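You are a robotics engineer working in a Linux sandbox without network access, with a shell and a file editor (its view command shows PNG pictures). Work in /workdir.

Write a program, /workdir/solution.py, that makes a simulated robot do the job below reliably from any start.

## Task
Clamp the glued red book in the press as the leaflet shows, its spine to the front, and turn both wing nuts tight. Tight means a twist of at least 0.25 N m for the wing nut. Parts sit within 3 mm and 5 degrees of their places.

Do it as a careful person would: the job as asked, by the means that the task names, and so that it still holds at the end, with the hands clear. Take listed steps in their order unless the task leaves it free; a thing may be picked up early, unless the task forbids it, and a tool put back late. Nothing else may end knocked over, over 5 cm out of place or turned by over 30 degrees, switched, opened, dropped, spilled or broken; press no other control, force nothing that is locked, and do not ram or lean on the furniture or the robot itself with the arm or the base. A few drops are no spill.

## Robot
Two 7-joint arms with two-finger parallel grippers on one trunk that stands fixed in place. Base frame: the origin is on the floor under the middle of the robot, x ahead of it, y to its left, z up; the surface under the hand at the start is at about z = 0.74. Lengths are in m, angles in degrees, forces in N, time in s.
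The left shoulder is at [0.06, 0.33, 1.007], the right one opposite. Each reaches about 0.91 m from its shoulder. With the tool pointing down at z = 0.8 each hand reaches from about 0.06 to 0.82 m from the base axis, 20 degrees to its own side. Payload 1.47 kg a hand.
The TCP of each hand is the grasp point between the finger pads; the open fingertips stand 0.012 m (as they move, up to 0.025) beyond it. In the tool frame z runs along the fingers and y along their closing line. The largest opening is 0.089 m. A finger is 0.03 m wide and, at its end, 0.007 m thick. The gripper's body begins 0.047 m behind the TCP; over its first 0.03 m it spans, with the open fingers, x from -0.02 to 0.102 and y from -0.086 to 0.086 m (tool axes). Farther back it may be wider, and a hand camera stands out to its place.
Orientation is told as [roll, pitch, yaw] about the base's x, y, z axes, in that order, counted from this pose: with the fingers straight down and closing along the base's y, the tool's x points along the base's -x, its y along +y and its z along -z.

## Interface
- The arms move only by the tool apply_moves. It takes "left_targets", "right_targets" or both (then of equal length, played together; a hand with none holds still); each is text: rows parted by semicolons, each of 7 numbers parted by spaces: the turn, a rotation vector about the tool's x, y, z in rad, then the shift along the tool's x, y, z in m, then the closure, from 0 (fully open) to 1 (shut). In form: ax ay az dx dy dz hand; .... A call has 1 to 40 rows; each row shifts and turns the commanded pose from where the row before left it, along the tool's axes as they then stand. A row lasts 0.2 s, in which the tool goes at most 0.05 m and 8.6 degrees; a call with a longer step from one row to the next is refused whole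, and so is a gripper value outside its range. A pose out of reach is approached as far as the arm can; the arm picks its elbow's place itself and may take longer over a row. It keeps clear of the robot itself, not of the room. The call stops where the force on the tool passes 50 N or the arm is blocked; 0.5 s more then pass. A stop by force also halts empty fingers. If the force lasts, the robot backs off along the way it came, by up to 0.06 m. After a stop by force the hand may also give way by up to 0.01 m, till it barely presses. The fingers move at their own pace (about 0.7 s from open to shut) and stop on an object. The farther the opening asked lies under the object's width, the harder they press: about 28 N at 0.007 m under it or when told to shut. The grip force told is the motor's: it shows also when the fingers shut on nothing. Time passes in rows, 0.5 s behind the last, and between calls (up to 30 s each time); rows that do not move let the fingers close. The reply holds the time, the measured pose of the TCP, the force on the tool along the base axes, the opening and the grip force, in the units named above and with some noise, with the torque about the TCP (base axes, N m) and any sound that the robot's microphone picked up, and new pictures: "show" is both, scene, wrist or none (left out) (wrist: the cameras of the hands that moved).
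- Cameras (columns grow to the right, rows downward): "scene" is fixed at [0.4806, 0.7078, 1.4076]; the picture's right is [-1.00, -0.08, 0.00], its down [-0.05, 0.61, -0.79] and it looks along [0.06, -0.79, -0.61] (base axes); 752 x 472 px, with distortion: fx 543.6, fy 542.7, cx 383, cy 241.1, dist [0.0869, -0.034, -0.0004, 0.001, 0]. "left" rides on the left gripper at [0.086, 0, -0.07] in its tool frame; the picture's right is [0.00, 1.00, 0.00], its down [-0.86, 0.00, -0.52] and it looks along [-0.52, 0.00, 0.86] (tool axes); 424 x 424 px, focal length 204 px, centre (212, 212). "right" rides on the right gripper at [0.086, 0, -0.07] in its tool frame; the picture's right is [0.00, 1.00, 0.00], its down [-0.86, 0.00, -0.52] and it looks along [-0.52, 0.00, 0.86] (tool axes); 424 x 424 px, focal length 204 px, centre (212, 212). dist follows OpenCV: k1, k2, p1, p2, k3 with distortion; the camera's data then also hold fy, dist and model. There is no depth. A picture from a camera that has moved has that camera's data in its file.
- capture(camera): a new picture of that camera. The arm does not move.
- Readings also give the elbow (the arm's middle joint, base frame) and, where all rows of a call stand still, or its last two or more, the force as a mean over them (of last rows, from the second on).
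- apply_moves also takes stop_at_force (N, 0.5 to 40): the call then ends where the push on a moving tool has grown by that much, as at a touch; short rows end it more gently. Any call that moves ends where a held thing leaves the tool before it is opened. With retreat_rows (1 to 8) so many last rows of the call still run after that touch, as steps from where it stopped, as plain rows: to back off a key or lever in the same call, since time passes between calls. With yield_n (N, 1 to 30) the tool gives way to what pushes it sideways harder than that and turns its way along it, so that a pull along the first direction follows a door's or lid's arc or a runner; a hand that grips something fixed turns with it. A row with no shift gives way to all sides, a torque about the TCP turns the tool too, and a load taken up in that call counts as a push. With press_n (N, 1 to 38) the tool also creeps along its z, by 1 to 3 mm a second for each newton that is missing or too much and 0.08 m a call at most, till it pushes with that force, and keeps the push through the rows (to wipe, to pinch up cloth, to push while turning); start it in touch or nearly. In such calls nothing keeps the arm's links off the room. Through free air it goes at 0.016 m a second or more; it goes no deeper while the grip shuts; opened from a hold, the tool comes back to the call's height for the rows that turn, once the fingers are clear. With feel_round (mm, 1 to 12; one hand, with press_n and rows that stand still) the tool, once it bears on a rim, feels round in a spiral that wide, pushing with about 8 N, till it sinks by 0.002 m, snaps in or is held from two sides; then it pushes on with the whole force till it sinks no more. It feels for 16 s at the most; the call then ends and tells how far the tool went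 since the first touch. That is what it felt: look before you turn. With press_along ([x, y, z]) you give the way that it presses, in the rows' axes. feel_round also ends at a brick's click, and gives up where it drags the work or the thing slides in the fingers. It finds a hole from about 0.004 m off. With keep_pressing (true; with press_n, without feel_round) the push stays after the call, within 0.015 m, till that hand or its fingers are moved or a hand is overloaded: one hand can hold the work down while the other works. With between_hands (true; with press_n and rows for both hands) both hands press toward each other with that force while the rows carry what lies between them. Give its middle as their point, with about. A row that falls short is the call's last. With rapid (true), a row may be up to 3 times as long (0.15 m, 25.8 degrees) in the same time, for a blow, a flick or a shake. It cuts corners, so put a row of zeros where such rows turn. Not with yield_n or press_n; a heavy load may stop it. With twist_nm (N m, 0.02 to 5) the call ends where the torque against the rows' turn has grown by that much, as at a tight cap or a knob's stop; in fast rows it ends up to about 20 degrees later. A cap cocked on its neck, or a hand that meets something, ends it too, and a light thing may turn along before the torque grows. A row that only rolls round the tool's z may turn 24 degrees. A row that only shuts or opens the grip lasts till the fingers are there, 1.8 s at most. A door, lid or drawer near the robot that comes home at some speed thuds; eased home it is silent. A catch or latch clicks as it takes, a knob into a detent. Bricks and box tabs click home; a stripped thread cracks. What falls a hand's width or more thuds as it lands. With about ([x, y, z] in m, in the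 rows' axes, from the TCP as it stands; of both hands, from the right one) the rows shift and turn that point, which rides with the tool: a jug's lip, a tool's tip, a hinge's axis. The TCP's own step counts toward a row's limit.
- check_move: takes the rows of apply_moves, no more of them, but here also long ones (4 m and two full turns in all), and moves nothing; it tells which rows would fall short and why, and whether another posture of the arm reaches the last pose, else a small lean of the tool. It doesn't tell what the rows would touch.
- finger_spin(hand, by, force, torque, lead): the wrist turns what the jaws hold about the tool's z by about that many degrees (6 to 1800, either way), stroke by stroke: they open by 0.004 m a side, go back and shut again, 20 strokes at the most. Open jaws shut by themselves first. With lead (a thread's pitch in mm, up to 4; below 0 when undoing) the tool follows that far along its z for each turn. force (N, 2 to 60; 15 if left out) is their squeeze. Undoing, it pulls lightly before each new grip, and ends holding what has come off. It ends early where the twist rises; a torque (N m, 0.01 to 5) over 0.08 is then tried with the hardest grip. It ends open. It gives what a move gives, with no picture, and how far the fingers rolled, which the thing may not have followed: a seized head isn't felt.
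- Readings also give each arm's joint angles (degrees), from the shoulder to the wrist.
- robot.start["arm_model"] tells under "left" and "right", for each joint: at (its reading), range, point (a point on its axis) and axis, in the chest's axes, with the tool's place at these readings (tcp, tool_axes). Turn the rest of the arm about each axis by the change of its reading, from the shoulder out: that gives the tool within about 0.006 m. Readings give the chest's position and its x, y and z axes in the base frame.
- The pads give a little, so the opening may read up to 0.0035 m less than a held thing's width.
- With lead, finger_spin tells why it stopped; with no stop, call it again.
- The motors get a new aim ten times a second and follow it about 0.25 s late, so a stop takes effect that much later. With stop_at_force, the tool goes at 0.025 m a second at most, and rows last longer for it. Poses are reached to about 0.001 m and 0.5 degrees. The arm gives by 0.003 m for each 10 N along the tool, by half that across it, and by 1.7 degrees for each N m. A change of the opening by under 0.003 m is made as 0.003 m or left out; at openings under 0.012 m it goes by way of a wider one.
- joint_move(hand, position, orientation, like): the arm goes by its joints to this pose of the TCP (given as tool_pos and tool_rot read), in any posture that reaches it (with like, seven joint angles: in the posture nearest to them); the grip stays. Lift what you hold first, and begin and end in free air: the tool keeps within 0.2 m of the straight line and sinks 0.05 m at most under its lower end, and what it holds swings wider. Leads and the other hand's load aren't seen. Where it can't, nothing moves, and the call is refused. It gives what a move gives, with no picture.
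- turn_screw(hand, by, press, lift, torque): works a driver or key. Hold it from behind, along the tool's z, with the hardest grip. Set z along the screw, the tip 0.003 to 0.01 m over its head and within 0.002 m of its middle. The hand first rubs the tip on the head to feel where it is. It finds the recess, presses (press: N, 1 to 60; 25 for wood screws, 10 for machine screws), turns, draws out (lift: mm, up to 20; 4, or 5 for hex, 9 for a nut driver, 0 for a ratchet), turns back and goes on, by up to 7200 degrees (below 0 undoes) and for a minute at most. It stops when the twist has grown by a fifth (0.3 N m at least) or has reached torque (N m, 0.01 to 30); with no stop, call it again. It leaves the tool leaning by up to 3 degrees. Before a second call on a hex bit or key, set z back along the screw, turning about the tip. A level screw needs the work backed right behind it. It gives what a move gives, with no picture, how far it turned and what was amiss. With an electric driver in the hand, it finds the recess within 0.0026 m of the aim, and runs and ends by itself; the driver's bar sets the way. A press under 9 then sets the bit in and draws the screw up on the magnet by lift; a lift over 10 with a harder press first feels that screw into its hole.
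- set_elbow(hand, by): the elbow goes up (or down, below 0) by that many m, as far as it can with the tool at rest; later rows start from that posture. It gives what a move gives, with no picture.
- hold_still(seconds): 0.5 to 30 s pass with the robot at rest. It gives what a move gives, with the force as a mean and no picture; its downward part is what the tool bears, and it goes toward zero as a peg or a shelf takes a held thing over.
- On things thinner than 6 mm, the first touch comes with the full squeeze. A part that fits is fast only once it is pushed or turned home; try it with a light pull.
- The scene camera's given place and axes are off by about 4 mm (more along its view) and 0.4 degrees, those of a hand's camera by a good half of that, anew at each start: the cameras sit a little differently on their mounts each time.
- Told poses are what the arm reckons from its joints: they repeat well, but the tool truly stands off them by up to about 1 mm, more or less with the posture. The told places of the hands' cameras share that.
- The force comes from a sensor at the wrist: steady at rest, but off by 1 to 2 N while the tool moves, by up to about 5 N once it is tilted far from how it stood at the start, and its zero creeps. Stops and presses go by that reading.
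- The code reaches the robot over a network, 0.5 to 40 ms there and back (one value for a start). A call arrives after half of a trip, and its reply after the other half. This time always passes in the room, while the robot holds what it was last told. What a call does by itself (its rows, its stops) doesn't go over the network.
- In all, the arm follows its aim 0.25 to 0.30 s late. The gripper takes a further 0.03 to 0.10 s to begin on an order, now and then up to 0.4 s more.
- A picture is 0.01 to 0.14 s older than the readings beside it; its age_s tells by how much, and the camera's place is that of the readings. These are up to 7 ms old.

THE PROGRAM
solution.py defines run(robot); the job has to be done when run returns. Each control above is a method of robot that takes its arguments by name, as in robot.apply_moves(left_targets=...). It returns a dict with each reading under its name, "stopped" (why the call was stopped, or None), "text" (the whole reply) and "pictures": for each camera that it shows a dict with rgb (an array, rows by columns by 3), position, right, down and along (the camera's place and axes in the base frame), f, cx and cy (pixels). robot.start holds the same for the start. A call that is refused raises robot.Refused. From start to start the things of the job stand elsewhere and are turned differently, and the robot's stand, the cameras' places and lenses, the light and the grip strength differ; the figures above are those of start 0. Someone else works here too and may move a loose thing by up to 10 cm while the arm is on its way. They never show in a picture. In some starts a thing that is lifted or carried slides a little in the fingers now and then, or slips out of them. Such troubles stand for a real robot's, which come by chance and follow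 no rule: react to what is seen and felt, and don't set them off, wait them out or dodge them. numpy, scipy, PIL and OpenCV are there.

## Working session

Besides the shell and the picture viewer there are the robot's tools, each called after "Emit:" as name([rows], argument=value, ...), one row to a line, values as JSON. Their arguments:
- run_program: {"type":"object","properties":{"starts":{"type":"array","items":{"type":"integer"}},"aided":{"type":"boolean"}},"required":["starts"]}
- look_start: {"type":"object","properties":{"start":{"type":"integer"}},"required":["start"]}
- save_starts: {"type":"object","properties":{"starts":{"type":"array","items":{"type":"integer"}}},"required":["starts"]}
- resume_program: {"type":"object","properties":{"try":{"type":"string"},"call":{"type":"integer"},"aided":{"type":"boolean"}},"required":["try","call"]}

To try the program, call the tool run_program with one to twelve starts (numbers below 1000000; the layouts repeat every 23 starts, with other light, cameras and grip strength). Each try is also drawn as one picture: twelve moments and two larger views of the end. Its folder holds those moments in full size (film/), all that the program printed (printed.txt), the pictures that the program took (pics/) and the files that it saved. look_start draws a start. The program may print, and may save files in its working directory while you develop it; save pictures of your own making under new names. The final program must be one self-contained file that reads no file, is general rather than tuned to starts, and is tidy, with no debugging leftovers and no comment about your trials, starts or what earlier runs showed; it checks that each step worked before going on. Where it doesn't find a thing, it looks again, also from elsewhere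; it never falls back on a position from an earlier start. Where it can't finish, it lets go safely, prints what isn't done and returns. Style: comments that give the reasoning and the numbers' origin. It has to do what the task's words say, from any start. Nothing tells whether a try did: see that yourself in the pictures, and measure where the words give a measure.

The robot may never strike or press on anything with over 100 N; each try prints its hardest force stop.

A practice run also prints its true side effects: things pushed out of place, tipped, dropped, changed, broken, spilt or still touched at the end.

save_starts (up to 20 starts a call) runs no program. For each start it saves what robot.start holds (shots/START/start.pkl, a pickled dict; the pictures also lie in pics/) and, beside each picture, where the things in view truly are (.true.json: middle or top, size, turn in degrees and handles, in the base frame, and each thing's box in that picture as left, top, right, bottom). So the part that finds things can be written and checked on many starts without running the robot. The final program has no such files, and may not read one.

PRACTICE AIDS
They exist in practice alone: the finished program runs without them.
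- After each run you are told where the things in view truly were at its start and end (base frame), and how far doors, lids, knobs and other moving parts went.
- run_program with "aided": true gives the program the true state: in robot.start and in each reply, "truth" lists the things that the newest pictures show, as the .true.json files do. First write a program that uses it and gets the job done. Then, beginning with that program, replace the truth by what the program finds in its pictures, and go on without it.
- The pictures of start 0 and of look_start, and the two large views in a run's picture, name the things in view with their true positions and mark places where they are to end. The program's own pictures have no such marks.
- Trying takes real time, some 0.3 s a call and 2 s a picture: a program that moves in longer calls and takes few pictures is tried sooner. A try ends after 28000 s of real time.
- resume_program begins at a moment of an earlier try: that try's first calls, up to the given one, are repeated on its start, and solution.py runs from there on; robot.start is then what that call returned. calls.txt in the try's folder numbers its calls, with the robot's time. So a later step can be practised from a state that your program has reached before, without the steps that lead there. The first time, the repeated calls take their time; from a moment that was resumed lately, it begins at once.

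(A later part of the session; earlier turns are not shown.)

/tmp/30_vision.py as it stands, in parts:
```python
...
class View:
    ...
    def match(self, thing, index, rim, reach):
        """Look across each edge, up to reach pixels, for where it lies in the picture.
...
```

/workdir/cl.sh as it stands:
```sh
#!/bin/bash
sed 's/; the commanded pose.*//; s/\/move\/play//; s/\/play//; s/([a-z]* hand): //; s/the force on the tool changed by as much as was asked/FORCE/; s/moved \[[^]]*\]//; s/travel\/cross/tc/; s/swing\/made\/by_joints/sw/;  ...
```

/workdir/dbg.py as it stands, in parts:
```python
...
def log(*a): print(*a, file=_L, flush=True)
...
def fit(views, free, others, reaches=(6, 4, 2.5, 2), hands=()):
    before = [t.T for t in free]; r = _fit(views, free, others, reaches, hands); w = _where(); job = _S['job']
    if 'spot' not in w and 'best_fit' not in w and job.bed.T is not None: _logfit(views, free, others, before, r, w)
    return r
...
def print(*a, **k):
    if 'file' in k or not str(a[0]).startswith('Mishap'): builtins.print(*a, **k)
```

```bash
cd /workdir; sed -n '/=== DROP 112/,/not seen at/p' runs/041_start213/log.txt | ./cl.sh | grep -v "look_from\|found.*tilt 0/0\|settle\|/tc\|watch_press" | sed 's/q\[[^]]*\]//' | tail -42; ls runs/041_start213/*.jpg | tail -12 | xargs -n1 basename | tr '\n' ' '
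```

```text
116 196s work/back_off l [-115. 70.4 91.7] w64.0 F[-0.7 -0.3 -0.8] Tz0.05 
=== STEP 116 fence in its slot
 found fence fallen [-115. 45. 4.] tilt 0/90 err [-0.7 1.8 -0.5] true tilt 90
=== STEP 124 fence in its slot
 fit@128 _long/take/stayed/follow fence share 0.94 onbed [-115.6 45. -0.1 -0. -0. 3.6] est-true [-0.9 1.7 -0.5] tilt 90 yaw -86.0
129 228s ence/raise_fence/take l [-115.3 50.2 30.9] w56.2 F[-0.3 -0.3 -0.4] Tz0.02 
 fit@131 _long/take/stayed/follow fence share 0.93 onbed [-115.3 45.2 -0.1 -0. -0. 3.5] est-true [-0.6 1.9 -0.5] tilt 90 yaw -86.0
132 231s ence/raise_fence/take/grip l [-115.5 50.4 30.7] w32.0 F[-0.2 -0.3 -0.6] Tz0.03 
 fit@137 esent/present/watch_load fence share 0.90 onbed [-41.2 0.4 52.3 -0.3 -0. 0.4] est-true [-0.2 2.1 -2.1] tilt 90 yaw -90.0
139 242s fit_fence/raise_fence/lower/feel l [-40.3 5.4 78.2] w32.0 F[ 0.2 -0.5 0. ] Tz0.01  stopped in row 5 FORCE
140 243s ork/fit_fence/raise_fence/let_go/grip l [-40.4 5.4 78. ] w44.1 F[-0.4 -0.4 -0.4] Tz0.03 
141 244s ork/fit_fence/raise_fence/let_go l [-40.9 5.3 123. ] w44.1 F[-0.2 -0.3 -0.6] Tz0.01 
 fit@143 ence/raise_fence/inspect fence share 0.95 onbed [-41.1 0.5 46. -0. 0. -0.5] est-true [-0.3 1. -0.5] tilt 90 yaw -91.0
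147 254s work/fit_fence/raise_fence l [-72. -4.3 67.5] w37.8 F[ 1.2 0.1 -0.8] Tz-0.09 
148 255s work/fit_fence/raise_fence/grip l [-72.1 -4.2 68.6] w8.2 F[ 1.3 0.3 -0.6] Tz-0.13 
 fit@154 esent/present/watch_load fence share 0.61 onbed [54.8 8.5 38.9 7.6 -7.8 1.3] est-true [ 1.4 9.2 -11.9] tilt 172 yaw -90.0
 fit@158 esent/present/watch_load fence share 0.69 onbed [54.2 -0.6 41.1 -0.2 -5. 0.2] est-true [ 2.2 7.1 -23.5] tilt 171 yaw -91.0
 fit@163 esent/present/watch_load fence share 0.76 onbed [ 53. -11.3 52.3 -7.7 -5.1 -0.2] est-true [ 3.1 -1.6 -23.4] tilt 171 yaw -91.0
167 283s work/fit_fence/lower/feel l [ 41.6 -5. 108.3] w8.2 F[ 0.1 -0.2 -0.7] Tz-0.01 
168 284s work/fit_fence/let_go/grip l [ 41.5 -5. 108.2] w20.3 F[ 0.2 0. -0.4] Tz-0.02 
169 286s work/fit_fence/let_go l [ 41.5 -4.4 152.8] w20.3 F[ 0. 0. -0.5] Tz-0.01 
 fit@171 it_fence/confirm/inspect fence share 0.77 onbed [51. -0.6 34. -0. 0. 0.1] est-true [-63.2 2.6 54.6] tilt 90 yaw -90.0
=== STEP 171 book on the bed
 fit@176 _book/take/stayed/follow book share 0.85 onbed [ 39.5 270.3 -0.3 -0. -0. 0.1] est-true [-0.3 1.5 -1.9] tilt 90 yaw 0.0
177 295s work/lay_book/take l [ 40.3 265.5 114.6] w47.6 F[ 0. -0.4 -0.4] Tz-0.01 
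 fit@179 _book/take/stayed/follow book share 0.93 onbed [ 39.2 270.1 -0.3 -0. -0. 0.1] est-true [-0.6 1.3 -1.9] tilt 90 yaw 0.0
180 297s work/lay_book/take/grip l [ 40.2 265.6 114.9] w24.2 F[-0.3 -0.1 -0.3] Tz0.01 
 fit@185 esent/present/watch_load book share 0.91 onbed [ 38.6 0.7 65.1 -0.2 -69.8 -0.2] est-true [ 2.2 2. -1.1] tilt 90 yaw 0.0
 fit@188 esent/present/watch_load book share 0.91 onbed [ 34.9 -0.7 66.9 -0.3 -69.9 -0.2] est-true [ 2.3 2. -0.4] tilt 90 yaw 0.0
190 312s work/lay_book/lower/feel l [-78.1 -4.1 100.2] w24.2 F[ 1.1 0.2 -2.7] Tz-0.14  stopped in row 6 FORCE
191 314s work/lay_book/grip l [-78.6 -3.8 100.3] w33.9 F[ 1.4 0.6 -2. ] Tz-0.16 
192 316s work/lay_book l [-78.6 -6.6 72.8] w49.9 F[ 1.5 0.5 -0.9] Tz-0.17 
193 317s work/lay_book l [-107.3 -6.3 72.8] w49.9 F[ 1.3 0.6 -0.9] Tz-0.16 
194 318s work/lay_book l [-117.3 -5.5 69.2] w0.0 F[ 1.4 0.4 -0.8] Tz-0.15 
195 321s work/lay_book/feel l [-89.5 -6. 69.2] w0.0 F[ 0.1 0.6 -0.2] Tz-0.11 
196 322s work/lay_book l [-104.1 -5.6 69.5] w0.0 F[ 0.9 0.2 -1.1] Tz-0.10 
 fit@201 work/lay_book/inspect book share 0.63 onbed [ 46. -1.5 58. -0.5 -90. -0.5] est-true [ 1.3 1.1 -0.3] tilt 90 yaw 0.0
205 339s work/lay_book/feel l [-85.7 -5.2 69.4] w0.0 F[ 0.4 -0.1 -0.6] Tz-0.11 
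206 340s work/lay_book l [-100.1 -4.7 69.3] w0.0 F[ 1.4 0.5 -0.5] Tz-0.16 
 fit@211 work/lay_book/inspect book share 0.55 onbed [ 48.5 -1.8 57.9 -0.9 -90. -0.9] est-true [-0.1 2.3 -0.3] tilt 90 yaw 0.0
 fit@213 lay_book/confirm/inspect book share 0.49 onbed [ 48.7 -1.6 57.9 -0.9 -90. -0.9] est-true [ 0.1 2.5 -0.2] tilt 90 yaw 0.0
!!! TROUBLE work/lay_book/confirm/inspect the book is not seen at its place
o143.jpg o154.jpg o158.jpg o163.jpg o171.jpg o176.jpg o179.jpg o185.jpg o188.jpg o201.jpg o211.jpg o213.jpg 
```

```bash
cd /workdir; python3 - <<'E'
import cv2,numpy as np
ims=[cv2.resize(cv2.imread(f'runs/041_start213/o{n:03d}.jpg'),(600,600)) for n in (154,158,163,171,201,213)]
cv2.imwrite('v/s.png',np.vstack([np.hstack(ims[:3]),np.hstack(ims[3:])]))
E
```

```text
(no output)
```

View /workdir/v/s.png

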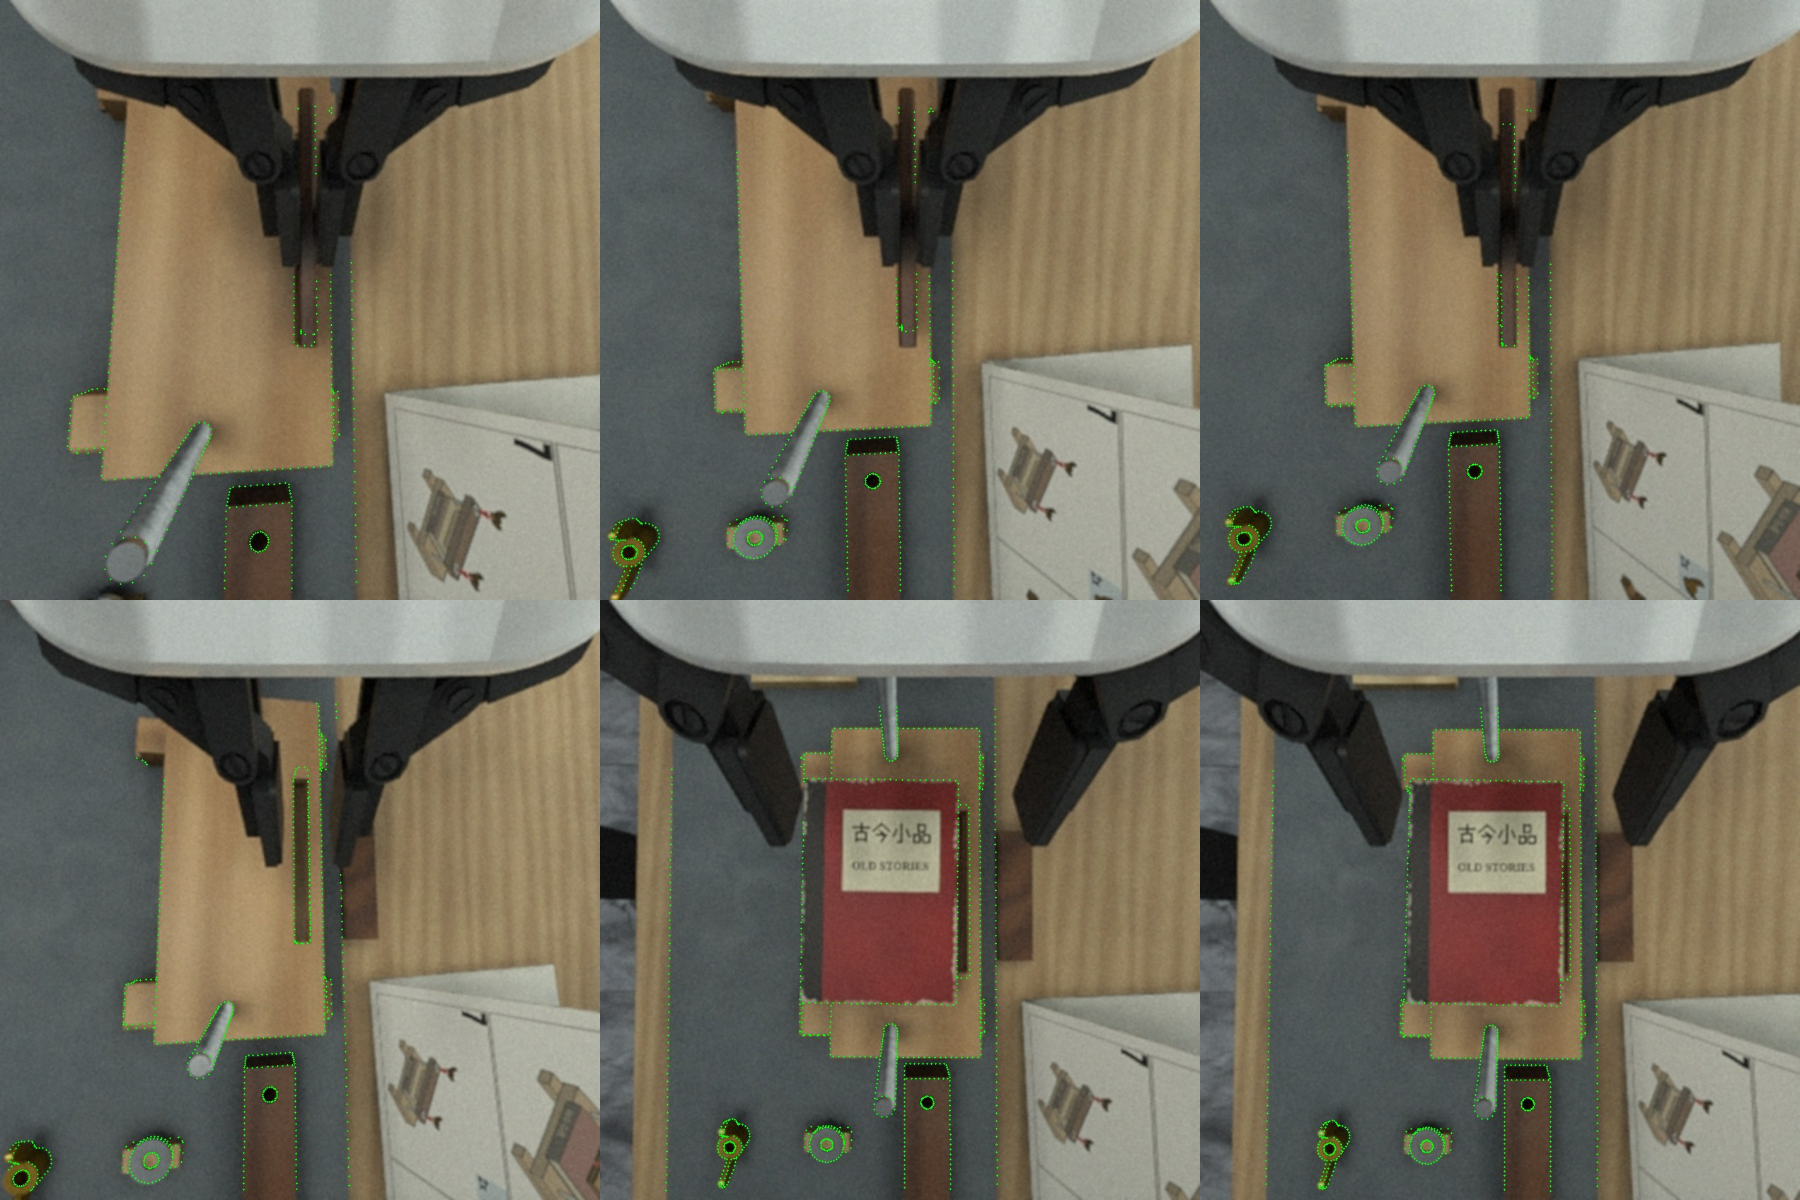

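```bash
cd /workdir; python3 - <<'E'
import glob,re,collections
d=collections.defaultdict(list)
for f in glob.glob('runs/03[1269]*/log.txt')+glob.glob('runs/04*/log.txt'):
    for l in open(f):
        m=re.match(r' +fit@\d+ \S*?(\w+) (fence|book|pressing board|cross bar|washer|wing nut) share ([\d.]+)',l)
        if m and m[1] in('inspect','watch_load'): d[m[2],m[1]].append(float(m[3]))
import numpy as np
for k,v in sorted(d.items()): print(k,len(v),np.percentile(v,[0,5,25,50,90]).round(2))
E
sed -n '/=== DROP 420/,/missed its rod/p' runs/041_start214/log.txt | ./cl.sh | grep -v "look_from\|found.*tilt 0/0\|/tc\|watch_press" | sed 's/q\[[^]]*\]//' | tail -16; echo; sed -n '/=== DROP 503/,$p' runs/041_start214/log.txt | ./cl.sh | grep -v "look_from\|found.*tilt 0/0\|/tc\|watch_press\|back_off\|STEP" | sed 's/q\[[^]]*\]//; s/Tz\S*//' | cut -c1-150 | head -64
```

```text
('book', 'inspect') 70 [0.49 0.58 0.63 0.67 0.78]
('book', 'watch_load') 32 [0.78 0.8  0.86 0.89 0.91]
('cross bar', 'inspect') 26 [0.75 0.84 0.91 0.92 0.95]
('cross bar', 'watch_load') 27 [0.85 0.85 0.86 0.87 0.94]
('fence', 'inspect') 31 [0.62 0.64 0.7  0.75 0.94]
('fence', 'watch_load') 38 [0.61 0.72 0.82 0.86 0.88]
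('pressing board', 'inspect') 26 [0.83 0.84 0.88 0.9  0.94]
('pressing board', 'watch_load') 28 [0.81 0.84 0.89 0.91 0.94]
('washer', 'inspect') 48 [0.82 0.86 0.9  0.91 0.93]
('washer', 'watch_load') 50 [0.81 0.84 0.89 0.91 0.93]
('wing nut', 'inspect') 97 [0.77 0.84 0.87 0.9  0.94]
('wing nut', 'watch_load') 44 [0.52 0.59 0.82 0.85 0.91]
=== STEP 424 left washer on its rod
=== STEP 432 left washer on its rod
 fit@436 round/take/stayed/follow washer share 0.92 onbed [ -54.2 -314.7 7.5 -0.1 -0. 150.1] est-true [-0.4 0.4 -1.2] tilt 0 yaw -114.0
437 692s work/fit_washer/take r [ -56.7 -310.2 33.9] w53.6 F[-0.2 0.5 -0.7] Tz0.04 
 fit@439 round/take/stayed/follow washer share 0.92 onbed [ -54. -314.7 7.6 -0.1 -0. 150.3] est-true [-0.2 0.5 -1.1] tilt 0 yaw -114.0
440 694s work/fit_washer/take/grip r [ -56.6 -310.2 34.2] w37.6 F[ 0. 0.6 -0.7] Tz0.02 
441 696s fit_washer/take/feel r [ -55.9 -309.7 32.7] w38.1 F[ 0.5 0.7 -0.5] Tz0.03  stopped in row 2 FORCE
442 696s work/fit_washer/take r [ -56.1 -309.9 32.8] w38.1 F[1.8 1.7 0.8] Tz0.04 
443 698s work/fit_washer/take/grip r [ -55.2 -310.3 35.3] w28.4 F[1.5 0.5 4.7] Tz0.03 
 fit@448 esent/present/watch_load washer share 0.86 onbed [-25.8 84.6 145.1 -0.3 0. -50.4] est-true [ 0.1 0.4 -0.6] tilt 7 yaw 40.0
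449 708s er/present/present/settle r [-29.6 80.1 169.8] w28.4 F[ 0.6 -0.4 -0.1] Tz0.05 
450 709s work/fit_washer/bring_round r [ -4.4 100.8 168.8] w28.4 F[ 0.7 -0.6 0. ] Tz0.08 
451 710s work/fit_washer/feel r [ -5.1 99.9 159.4] w28.4 F[ 0.8 -0.5 -0.3] Tz0.07 
452 712s work/fit_washer/settle r [ -4.8 99.9 159.8] w28.4 F[ 1.1 -0.4 -0.1] Tz0.09 
453 713s work/fit_washer/lower/feel r [ -4.6 100.2 154.6] w28.4 F[ 0.7 -0.8 -0.2] Tz0.09  stopped in row 5 FORCE
!!! TROUBLE work/fit_washer the washer missed its rod

=== DROP 503 washer lift 5/9 [ -57.8 -219.4 107. ]
504 786s work/fit_washer/grip r [ -64.1 -215.8 130.3] w49.6 F[ 1.2 -0.4 -0.4]  
!!! TROUBLE work/fit_washer/bring_round dropped on purpose
 fit@519 /take/take/stayed/follow washer share 0.56 onbed [ -57.1 -196.6 -0.4 -0. -0.1 0.3] est-true [-1.1 3.4 -5.1] tilt 16 yaw -60.0
 fit@531 /take/take/stayed/follow washer share 0.55 onbed [ -56.9 -196.8 -0.4 -0. -0.1 0.4] est-true [-0.9 3.2 -5.1] tilt 16 yaw -60.0
 fit@543 /take/take/stayed/follow washer share 0.54 onbed [ -57. -196.7 -0.4 -0. -0.1 0.3] est-true [-1. 3.3 -5.1] tilt 16 yaw -60.0
 fit@555 /take/take/stayed/follow washer share 0.61 onbed [ -57. -196.4 -0.4 -0. -0.1 0.3] est-true [-1. 3.6 -5.1] tilt 16 yaw -60.0
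 fit@567 /take/take/stayed/follow washer share 0.57 onbed [ -57. -196.3 -0.4 -0. -0.1 0.3] est-true [-1. 3.8 -5.1] tilt 16 yaw -60.0
!!! TROUBLE work/fit_washer/take/take the washer could not be gripped
 fit@582 /take/take/stayed/follow washer share 0.55 onbed [ -57.1 -196.6 -0.4 -0. -0.1 0.3] est-true [-1. 3.5 -5.1] tilt 16 yaw -60.0
 fit@594 /take/take/stayed/follow washer share 0.56 onbed [ -57.4 -196.6 -0.4 -0. -0.1 0.3] est-true [-1.4 3.5 -5.1] tilt 16 yaw -60.0
 found washer up [ -58. -198. 6.] tilt 18/18 err [-1.2 1. 0.3] true tilt 16
 fit@606 /take/take/stayed/follow washer share 0.94 onbed [ -56.8 -199.5 4.8 -16.9 0.3 0. ] est-true [-0.8 0.8 0.1] tilt 16 yaw -60.0
607 955s fit_washer/take/take r [ -57.7 -196. 25.3] w44.0 F[0. 0.3 0. ]  
 fit@609 /take/take/stayed/follow washer share 0.92 onbed [ -56.7 -199.3 4.9 -16.5 0. -0.1] est-true [-0.6 1. 0.2] tilt 16 yaw -60.0
610 957s fit_washer/take/take/grip r [ -57.8 -196.1 25.2] w38.1 F[0.2 0.2 0.4]  
611 958s asher/take/take/feel r [ -57.7 -196.1 25.2] w38.1 F[0. 0.4 0.3]   stopped in row 3 FORCE
612 959s fit_washer/take/take r [ -57.5 -196.1 25.2] w38.4 F[-0.4 0.2 1.7]  
613 960s fit_washer/take/take/grip r [ -57.4 -196. 26. ] w29.2 F[-1. -0.2 3.8]  
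!!! TROUBLE work/fit_washer/take the washer lay awkwardly and is set down anew
619 972s work/put_down/feel r [ -57.6 -222.5 36.6] w28.7 F[-0.1 -0.4 0.4]   stopped in row 14 FORCE
620 973s work/put_down/let_go/grip r [ -57.7 -222.5 36.5] w40.8 F[-0.1 0. -0.1]  
621 974s work/put_down/let_go r [ -57.7 -223.5 81.9] w40.8 F[ 0. -0.1 -0.2]  
 fit@633 round/take/stayed/follow washer share 0.91 onbed [ -56.3 -221.4 7.6 0. -0.1 -70.2] est-true [-0.3 -0.3 -1.1] tilt 0 yaw -55.0
634 994s work/fit_washer/take r [ -60.5 -222.9 31.2] w54.1 F[ 0.8 -0.1 -0.7]  
 fit@636 round/take/stayed/follow washer share 0.91 onbed [ -56.6 -221.3 7.6 0. -0.1 -70.7] est-true [-0.7 -0.3 -1.1] tilt 0 yaw -55.0
637 997s work/fit_washer/take/grip r [ -60.5 -222.5 31.4] w28.7 F[ 0.9 -0.2 -0.4]  
638 999s work/fit_washer/bring_round r [ -61. -223. 209.9] w28.7 F[ 1. -0.5 0. ]  
639 1000s work/fit_washer/bring_round r [ -54.3 -197.5 209.9] w28.7 F[ 0.5 0. -0.4]  
=== DROP 639 washer swing 1/4 [ -50.6 -196.6 186.1]
640 1001s work/fit_washer/grip r [ -54.8 -197.8 209.8] w48.8 F[ 0.8 -0.4 -0.2]   heard: thud
!!! TROUBLE work/fit_washer/bring_round dropped on purpose
 fit@654 /take/take/stayed/follow washer share 0.94 onbed [ -52.1 -195.4 -0.4 -0. -0.1 0.2] est-true [-1. 0.6 -1. ] tilt 0 yaw -34.0
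655 1028s fit_washer/take/take r [ -52.6 -195.3 25.3] w44.4 F[ 0.1 0.4 -0.2]  
 fit@657 /take/take/stayed/follow washer share 0.91 onbed [ -51.8 -195.2 -0.3 0. -0.1 0.3] est-true [-0.8 0.8 -1. ] tilt 0 yaw -34.0
658 1030s fit_washer/take/take/grip r [ -52.5 -195.2 25.7] w38.4 F[ 0.3 0.2 -0.2]  
659 1031s asher/take/take/feel r [ -52.3 -195.2 25.1] w38.4 F[0.2 0.2 0.3]   stopped in row 3 FORCE
660 1031s fit_washer/take/take r [ -52.3 -195.2 25.1] w38.4 F[-0.1 -0.1 1.7]  
661 1032s fit_washer/take/take/grip r [ -52. -195. 26.] w29.9 F[-0.6 0. 3.5]  
!!! TROUBLE work/fit_washer/take the washer lay awkwardly and is set down anew
 fit@679 /take/take/stayed/follow washer share 0.94 onbed [ -64.7 -181.2 -0.4 -0. -0.1 0.2] est-true [-0.7 0.9 -1. ] tilt 180 yaw -35.0
680 1068s fit_washer/take/take r [ -66.1 -180.6 24.7] w44.4 F[ 0. 0.5 -0.3]  
 fit@682 /take/take/stayed/follow washer share 0.86 onbed [ -64.9 -181.2 -0.3 0. -0.1 0.2] est-true [-0.8 0.9 -1. ] tilt 180 yaw -35.0
683 1070s fit_washer/take/take/grip r [ -65.9 -180.5 25.2] w38.4 F[ 0. 0.2 -0.2]  
684 1071s asher/take/take/feel r [ -65.8 -180.5 25. ] w38.4 F[-0.1 0. 0. ]   stopped in row 2 FORCE
685 1072s fit_washer/take/take r [ -65.6 -180.6 25. ] w38.4 F[-0.3 -0.2 1.7]  
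686 1073s fit_washer/take/take/grip r [ -65.4 -179.8 25.7] w29.6 F[-0.7 0. 3. ]  
!!! TROUBLE work/fit_washer/take the washer lay awkwardly and is set down anew
691 1085s leave/park/cross/sw r [-355. -565.1 279.2] w0.0 F[ 0.4 0.2 -0.2]  
cpu 136.984430905
```

```bash
cd /workdir; echo "no-touch lowers:"; grep -h "lower/feel" runs/03[1269]*/log.txt runs/04*/log.txt | grep -v "stopped" | awk '{print $3}' | sort | uniq -c; echo "all:"; grep -h "lower/feel" runs/03[1269]*/log.txt | wc -l; grep "watch_load wing nut share 0.[567]" runs/03[1269]*/log.txt | sed 's/runs\///; s/\/log.txt: */ /; s/\S*watch_load wing nut//; s/  */ /g' | cut -c1-190; grep -h "inspect book" runs/03[12]*/log.txt runs/04*/log.txt | grep confirm | sed 's/.*share//; s/moved \[[^]]*\]//; s/  */ /g' | head -30 | cut -c1-90
```

```text
no-touch lowers:
      2 fit_fence/raise_fence/lower/feel/move/play
      8 work/fit_bar/lower/feel/move/play
      7 work/fit_fence/lower/feel/move/play
      7 work/lay_board/lower/feel/move/play
      1 work/lay_book/lower/feel/move/play
all:
192
031_start0 fit@235 share 0.65 moved [ 0.9 -1.3 0.6 0.1 0.2 0.6] onbed [-31.3 86.5 143.5 0.3 -0.1 -60.3] est-true [-0.3 -1.6 1.1] tilt 1 yaw 32.0
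031_start26 fit@195 share 0.59 moved [ 0.6 -0.8 0.1 -0.3 0.1 -0.5] onbed [-26.7 80.7 143.3 -0.4 0.2 -49.2] est-true [ 0.4 -0.9 -0.6] tilt 0 yaw -142.0
032_start110 fit@259 share 0.52 moved [-0.4 -1.5 1.3 0.6 -0. 0.2] onbed [ -33.8 -118.4 144.9 0.4 -0.2 -66.4] est-true [-0.6 0.4 -0.4] tilt 1 yaw -152.0
039_start200 fit@216 share 0.78 moved [ 0.1 -0.4 -0.8 -0.1 0.1 -0.2] onbed [ -33.9 -115.2 142.7 0.1 0.4 -73.1] 
039_start202 fit@210 share 0.60 moved [-0.3 -0.9 1.1 0.1 -0.1 0.4] onbed [-28.6 84.4 144.3 0.2 -0.2 -52.9] 
039_start204 fit@227 share 0.58 moved [ 0.4 -1.3 1. 0.4 -0. 0.2] onbed [-27.7 82.2 144.3 0.1 -0.3 -51.4] 
039_start207 fit@189 share 0.66 moved [ 1.1 -3.5 -0.8 -8.4 0.3 0.7] onbed [-32.9 85. 142.1 -7.2 4.8 -60.2] 
039_start207 fit@203 share 0.61 moved [-0. -2.6 1.5 -8.2 -0. 0.1] onbed [-33.3 86.8 145.1 -7.4 4.3 -60.4] 
039_start207 fit@215 share 0.62 moved [ 0.1 0.3 -0.7 0.4 0.2 -0.2] onbed [-30.3 87.8 142.2 0.3 -0.1 -61.2] 
 0.77 onbed [ 49.5 -0.6 57.9 -0.1 -90. -0.1] est-true [ 0.5 -2.4 -0.2] tilt 90 yaw -176.0
 0.78 onbed [ 48.6 1.1 57.9 -0.1 -90. -0. ] est-true [ 1.5 -0.3 -0.7] tilt 90 yaw 1.0
 0.61 onbed [ 48.7 1. 57.9 -0.8 -90. -0.8] est-true [-0.2 -0.3 -1.8] tilt 90 yaw 162.0
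 0.65 onbed [ 49.5 0.6 57.9 0. -90. 0. ] est-true [ 2.5 -1.7 -0.6] tilt 90 yaw 177.0
 0.79 onbed [ 47.4 0.3 57.9 -0.5 -90. -0.5] est-true [ 1.6 1. -0.4] tilt 90 yaw 1.0
 0.58 onbed [ 47.3 -1.2 57.9 -0.7 -90. -0.7] est-true [ 1.9 1.2 -0.2] tilt 90 yaw 0.0
 0.61 onbed [ 48.8 1.2 57.9 -0.5 -90. -0.5] est-true [ 1.5 -1.4 -2.3] tilt 90 yaw 162.0
 0.65 onbed [ 46.6 -1.2 57.9 -0.6 -90. -0.6] est-true [ 1.8 -1.1 0.3] tilt 90 yaw 0.0
 0.70 onbed [ 48.1 0.3 57.9 -0.6 -90. -0.6] est-true [-1. -0.8 -2.4] tilt 90 yaw 1.0
 0.67 onbed [ 48.6 -0.7 57.9 -0.4 -90. -0.4] est-true [ 0.3 0.9 -1. ] tilt 90 yaw 0.0
 0.58 onbed [ 48.9 0.7 57.9 -0.6 -90. -0.6] est-true [ 1.4 -0.1 -0.9] tilt 90 yaw 171.0
 0.64 onbed [ 49.1 -2.3 57.9 -0.6 -90. -0.6] est-true [ 1.2 0.4 -0.8] tilt 90 yaw -165.0
 0.64 onbed [ 47.9 1.1 57.9 -0.4 -90. -0.4] est-true [1.3 0.3 0.9] tilt 90 yaw 1.0
 0.81 onbed [ 47.4 0.1 57.9 -0.1 -90. -0.1] est-true [ 1.8 0.8 -0.1] tilt 90 yaw 0.0
 0.70 onbed [ 48. -0.3 57.9 -0.2 -90. -0.2] est-true [ 0.2 -0.1 -1.7] tilt 90 yaw 0.0
 0.75 onbed [ 48.8 -0.2 57.9 -0.4 -90. -0.4] est-true [ 1.6 1.1 -0.3] tilt 90 yaw 0.0
 0.63 onbed [ 47.8 -1.2 57.9 -0.7 -90. -0.7] est-true [ 0.6 1.1 -0.2] tilt 90 yaw 0.0
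 0.66 onbed [ 47.6 -0.5 58. -0.5 -90. -0.5] est-true [ 0.9 -1.8 0.5] tilt 90 yaw 0.0
 0.49 onbed [ 48.7 -1.6 57.9 -0.9 -90. -0.9] est-true [ 0.1 2.5 -0.2] tilt 90 yaw 0.0
 0.62 onbed [ 48.2 -0.9 57.9 -0.6 -90. -0.6] est-true [ 0.2 0.6 -0.9] tilt 90 yaw 0.0
```

```bash
cd /workdir && ls && wc -l src/*.py && cat build.sh && cat ed.py
```

```text
build.sh
cl.sh
dbg.py
dev.py
ed.py
ev.sh
explib.py
head.sh
kin.py
lg.sh
log.txt
m1.pkl
m1.py
m2.py
m3.py
m4.py
meas.py
ov.py
pics
res.sh
runs
seq1.py
seq2.py
seq3.py
seq4.py
seq5.py
short.py
shots
solution.py
src
src_031
src_036
src_039
start0
t1.py
t2.py
t3.py
t3p.py
t4.py
t5.py
t6.py
tools.py
tp.py
tr.sh
v
x_drop.py
x_drop2.py
x_survey.py
  168 src/10_geometry.py
   67 src/20_kit.py
  233 src/30_vision.py
  205 src/40_arm.py
  249 src/50_bench.py
  547 src/60_job.py
 1469 total
#!/bin/bash
cd /workdir
cat src/[0-9]*.py > solution.py
for f in "$@"; do cat $f >> solution.py; done
def sub(f,a,b):
    f=[x for x in __import__('glob').glob('/workdir/src/*.py') if f in x][0]
    s=open(f).read(); assert s.count(a)==1,(f,a,s.count(a)); open(f,'w').write(s.replace(a,b))
def span(f,a,b,new):
    f=[x for x in __import__('glob').glob('/workdir/src/*.py') if f in x][0]
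    s=open(f).read(); assert s.count(a)==1,(f,a,s.count(a)); i=s.index(a); j=s.index(b,i+1) if b else len(s); open(f,'w').write(s[:i]+new+s[j:])
```

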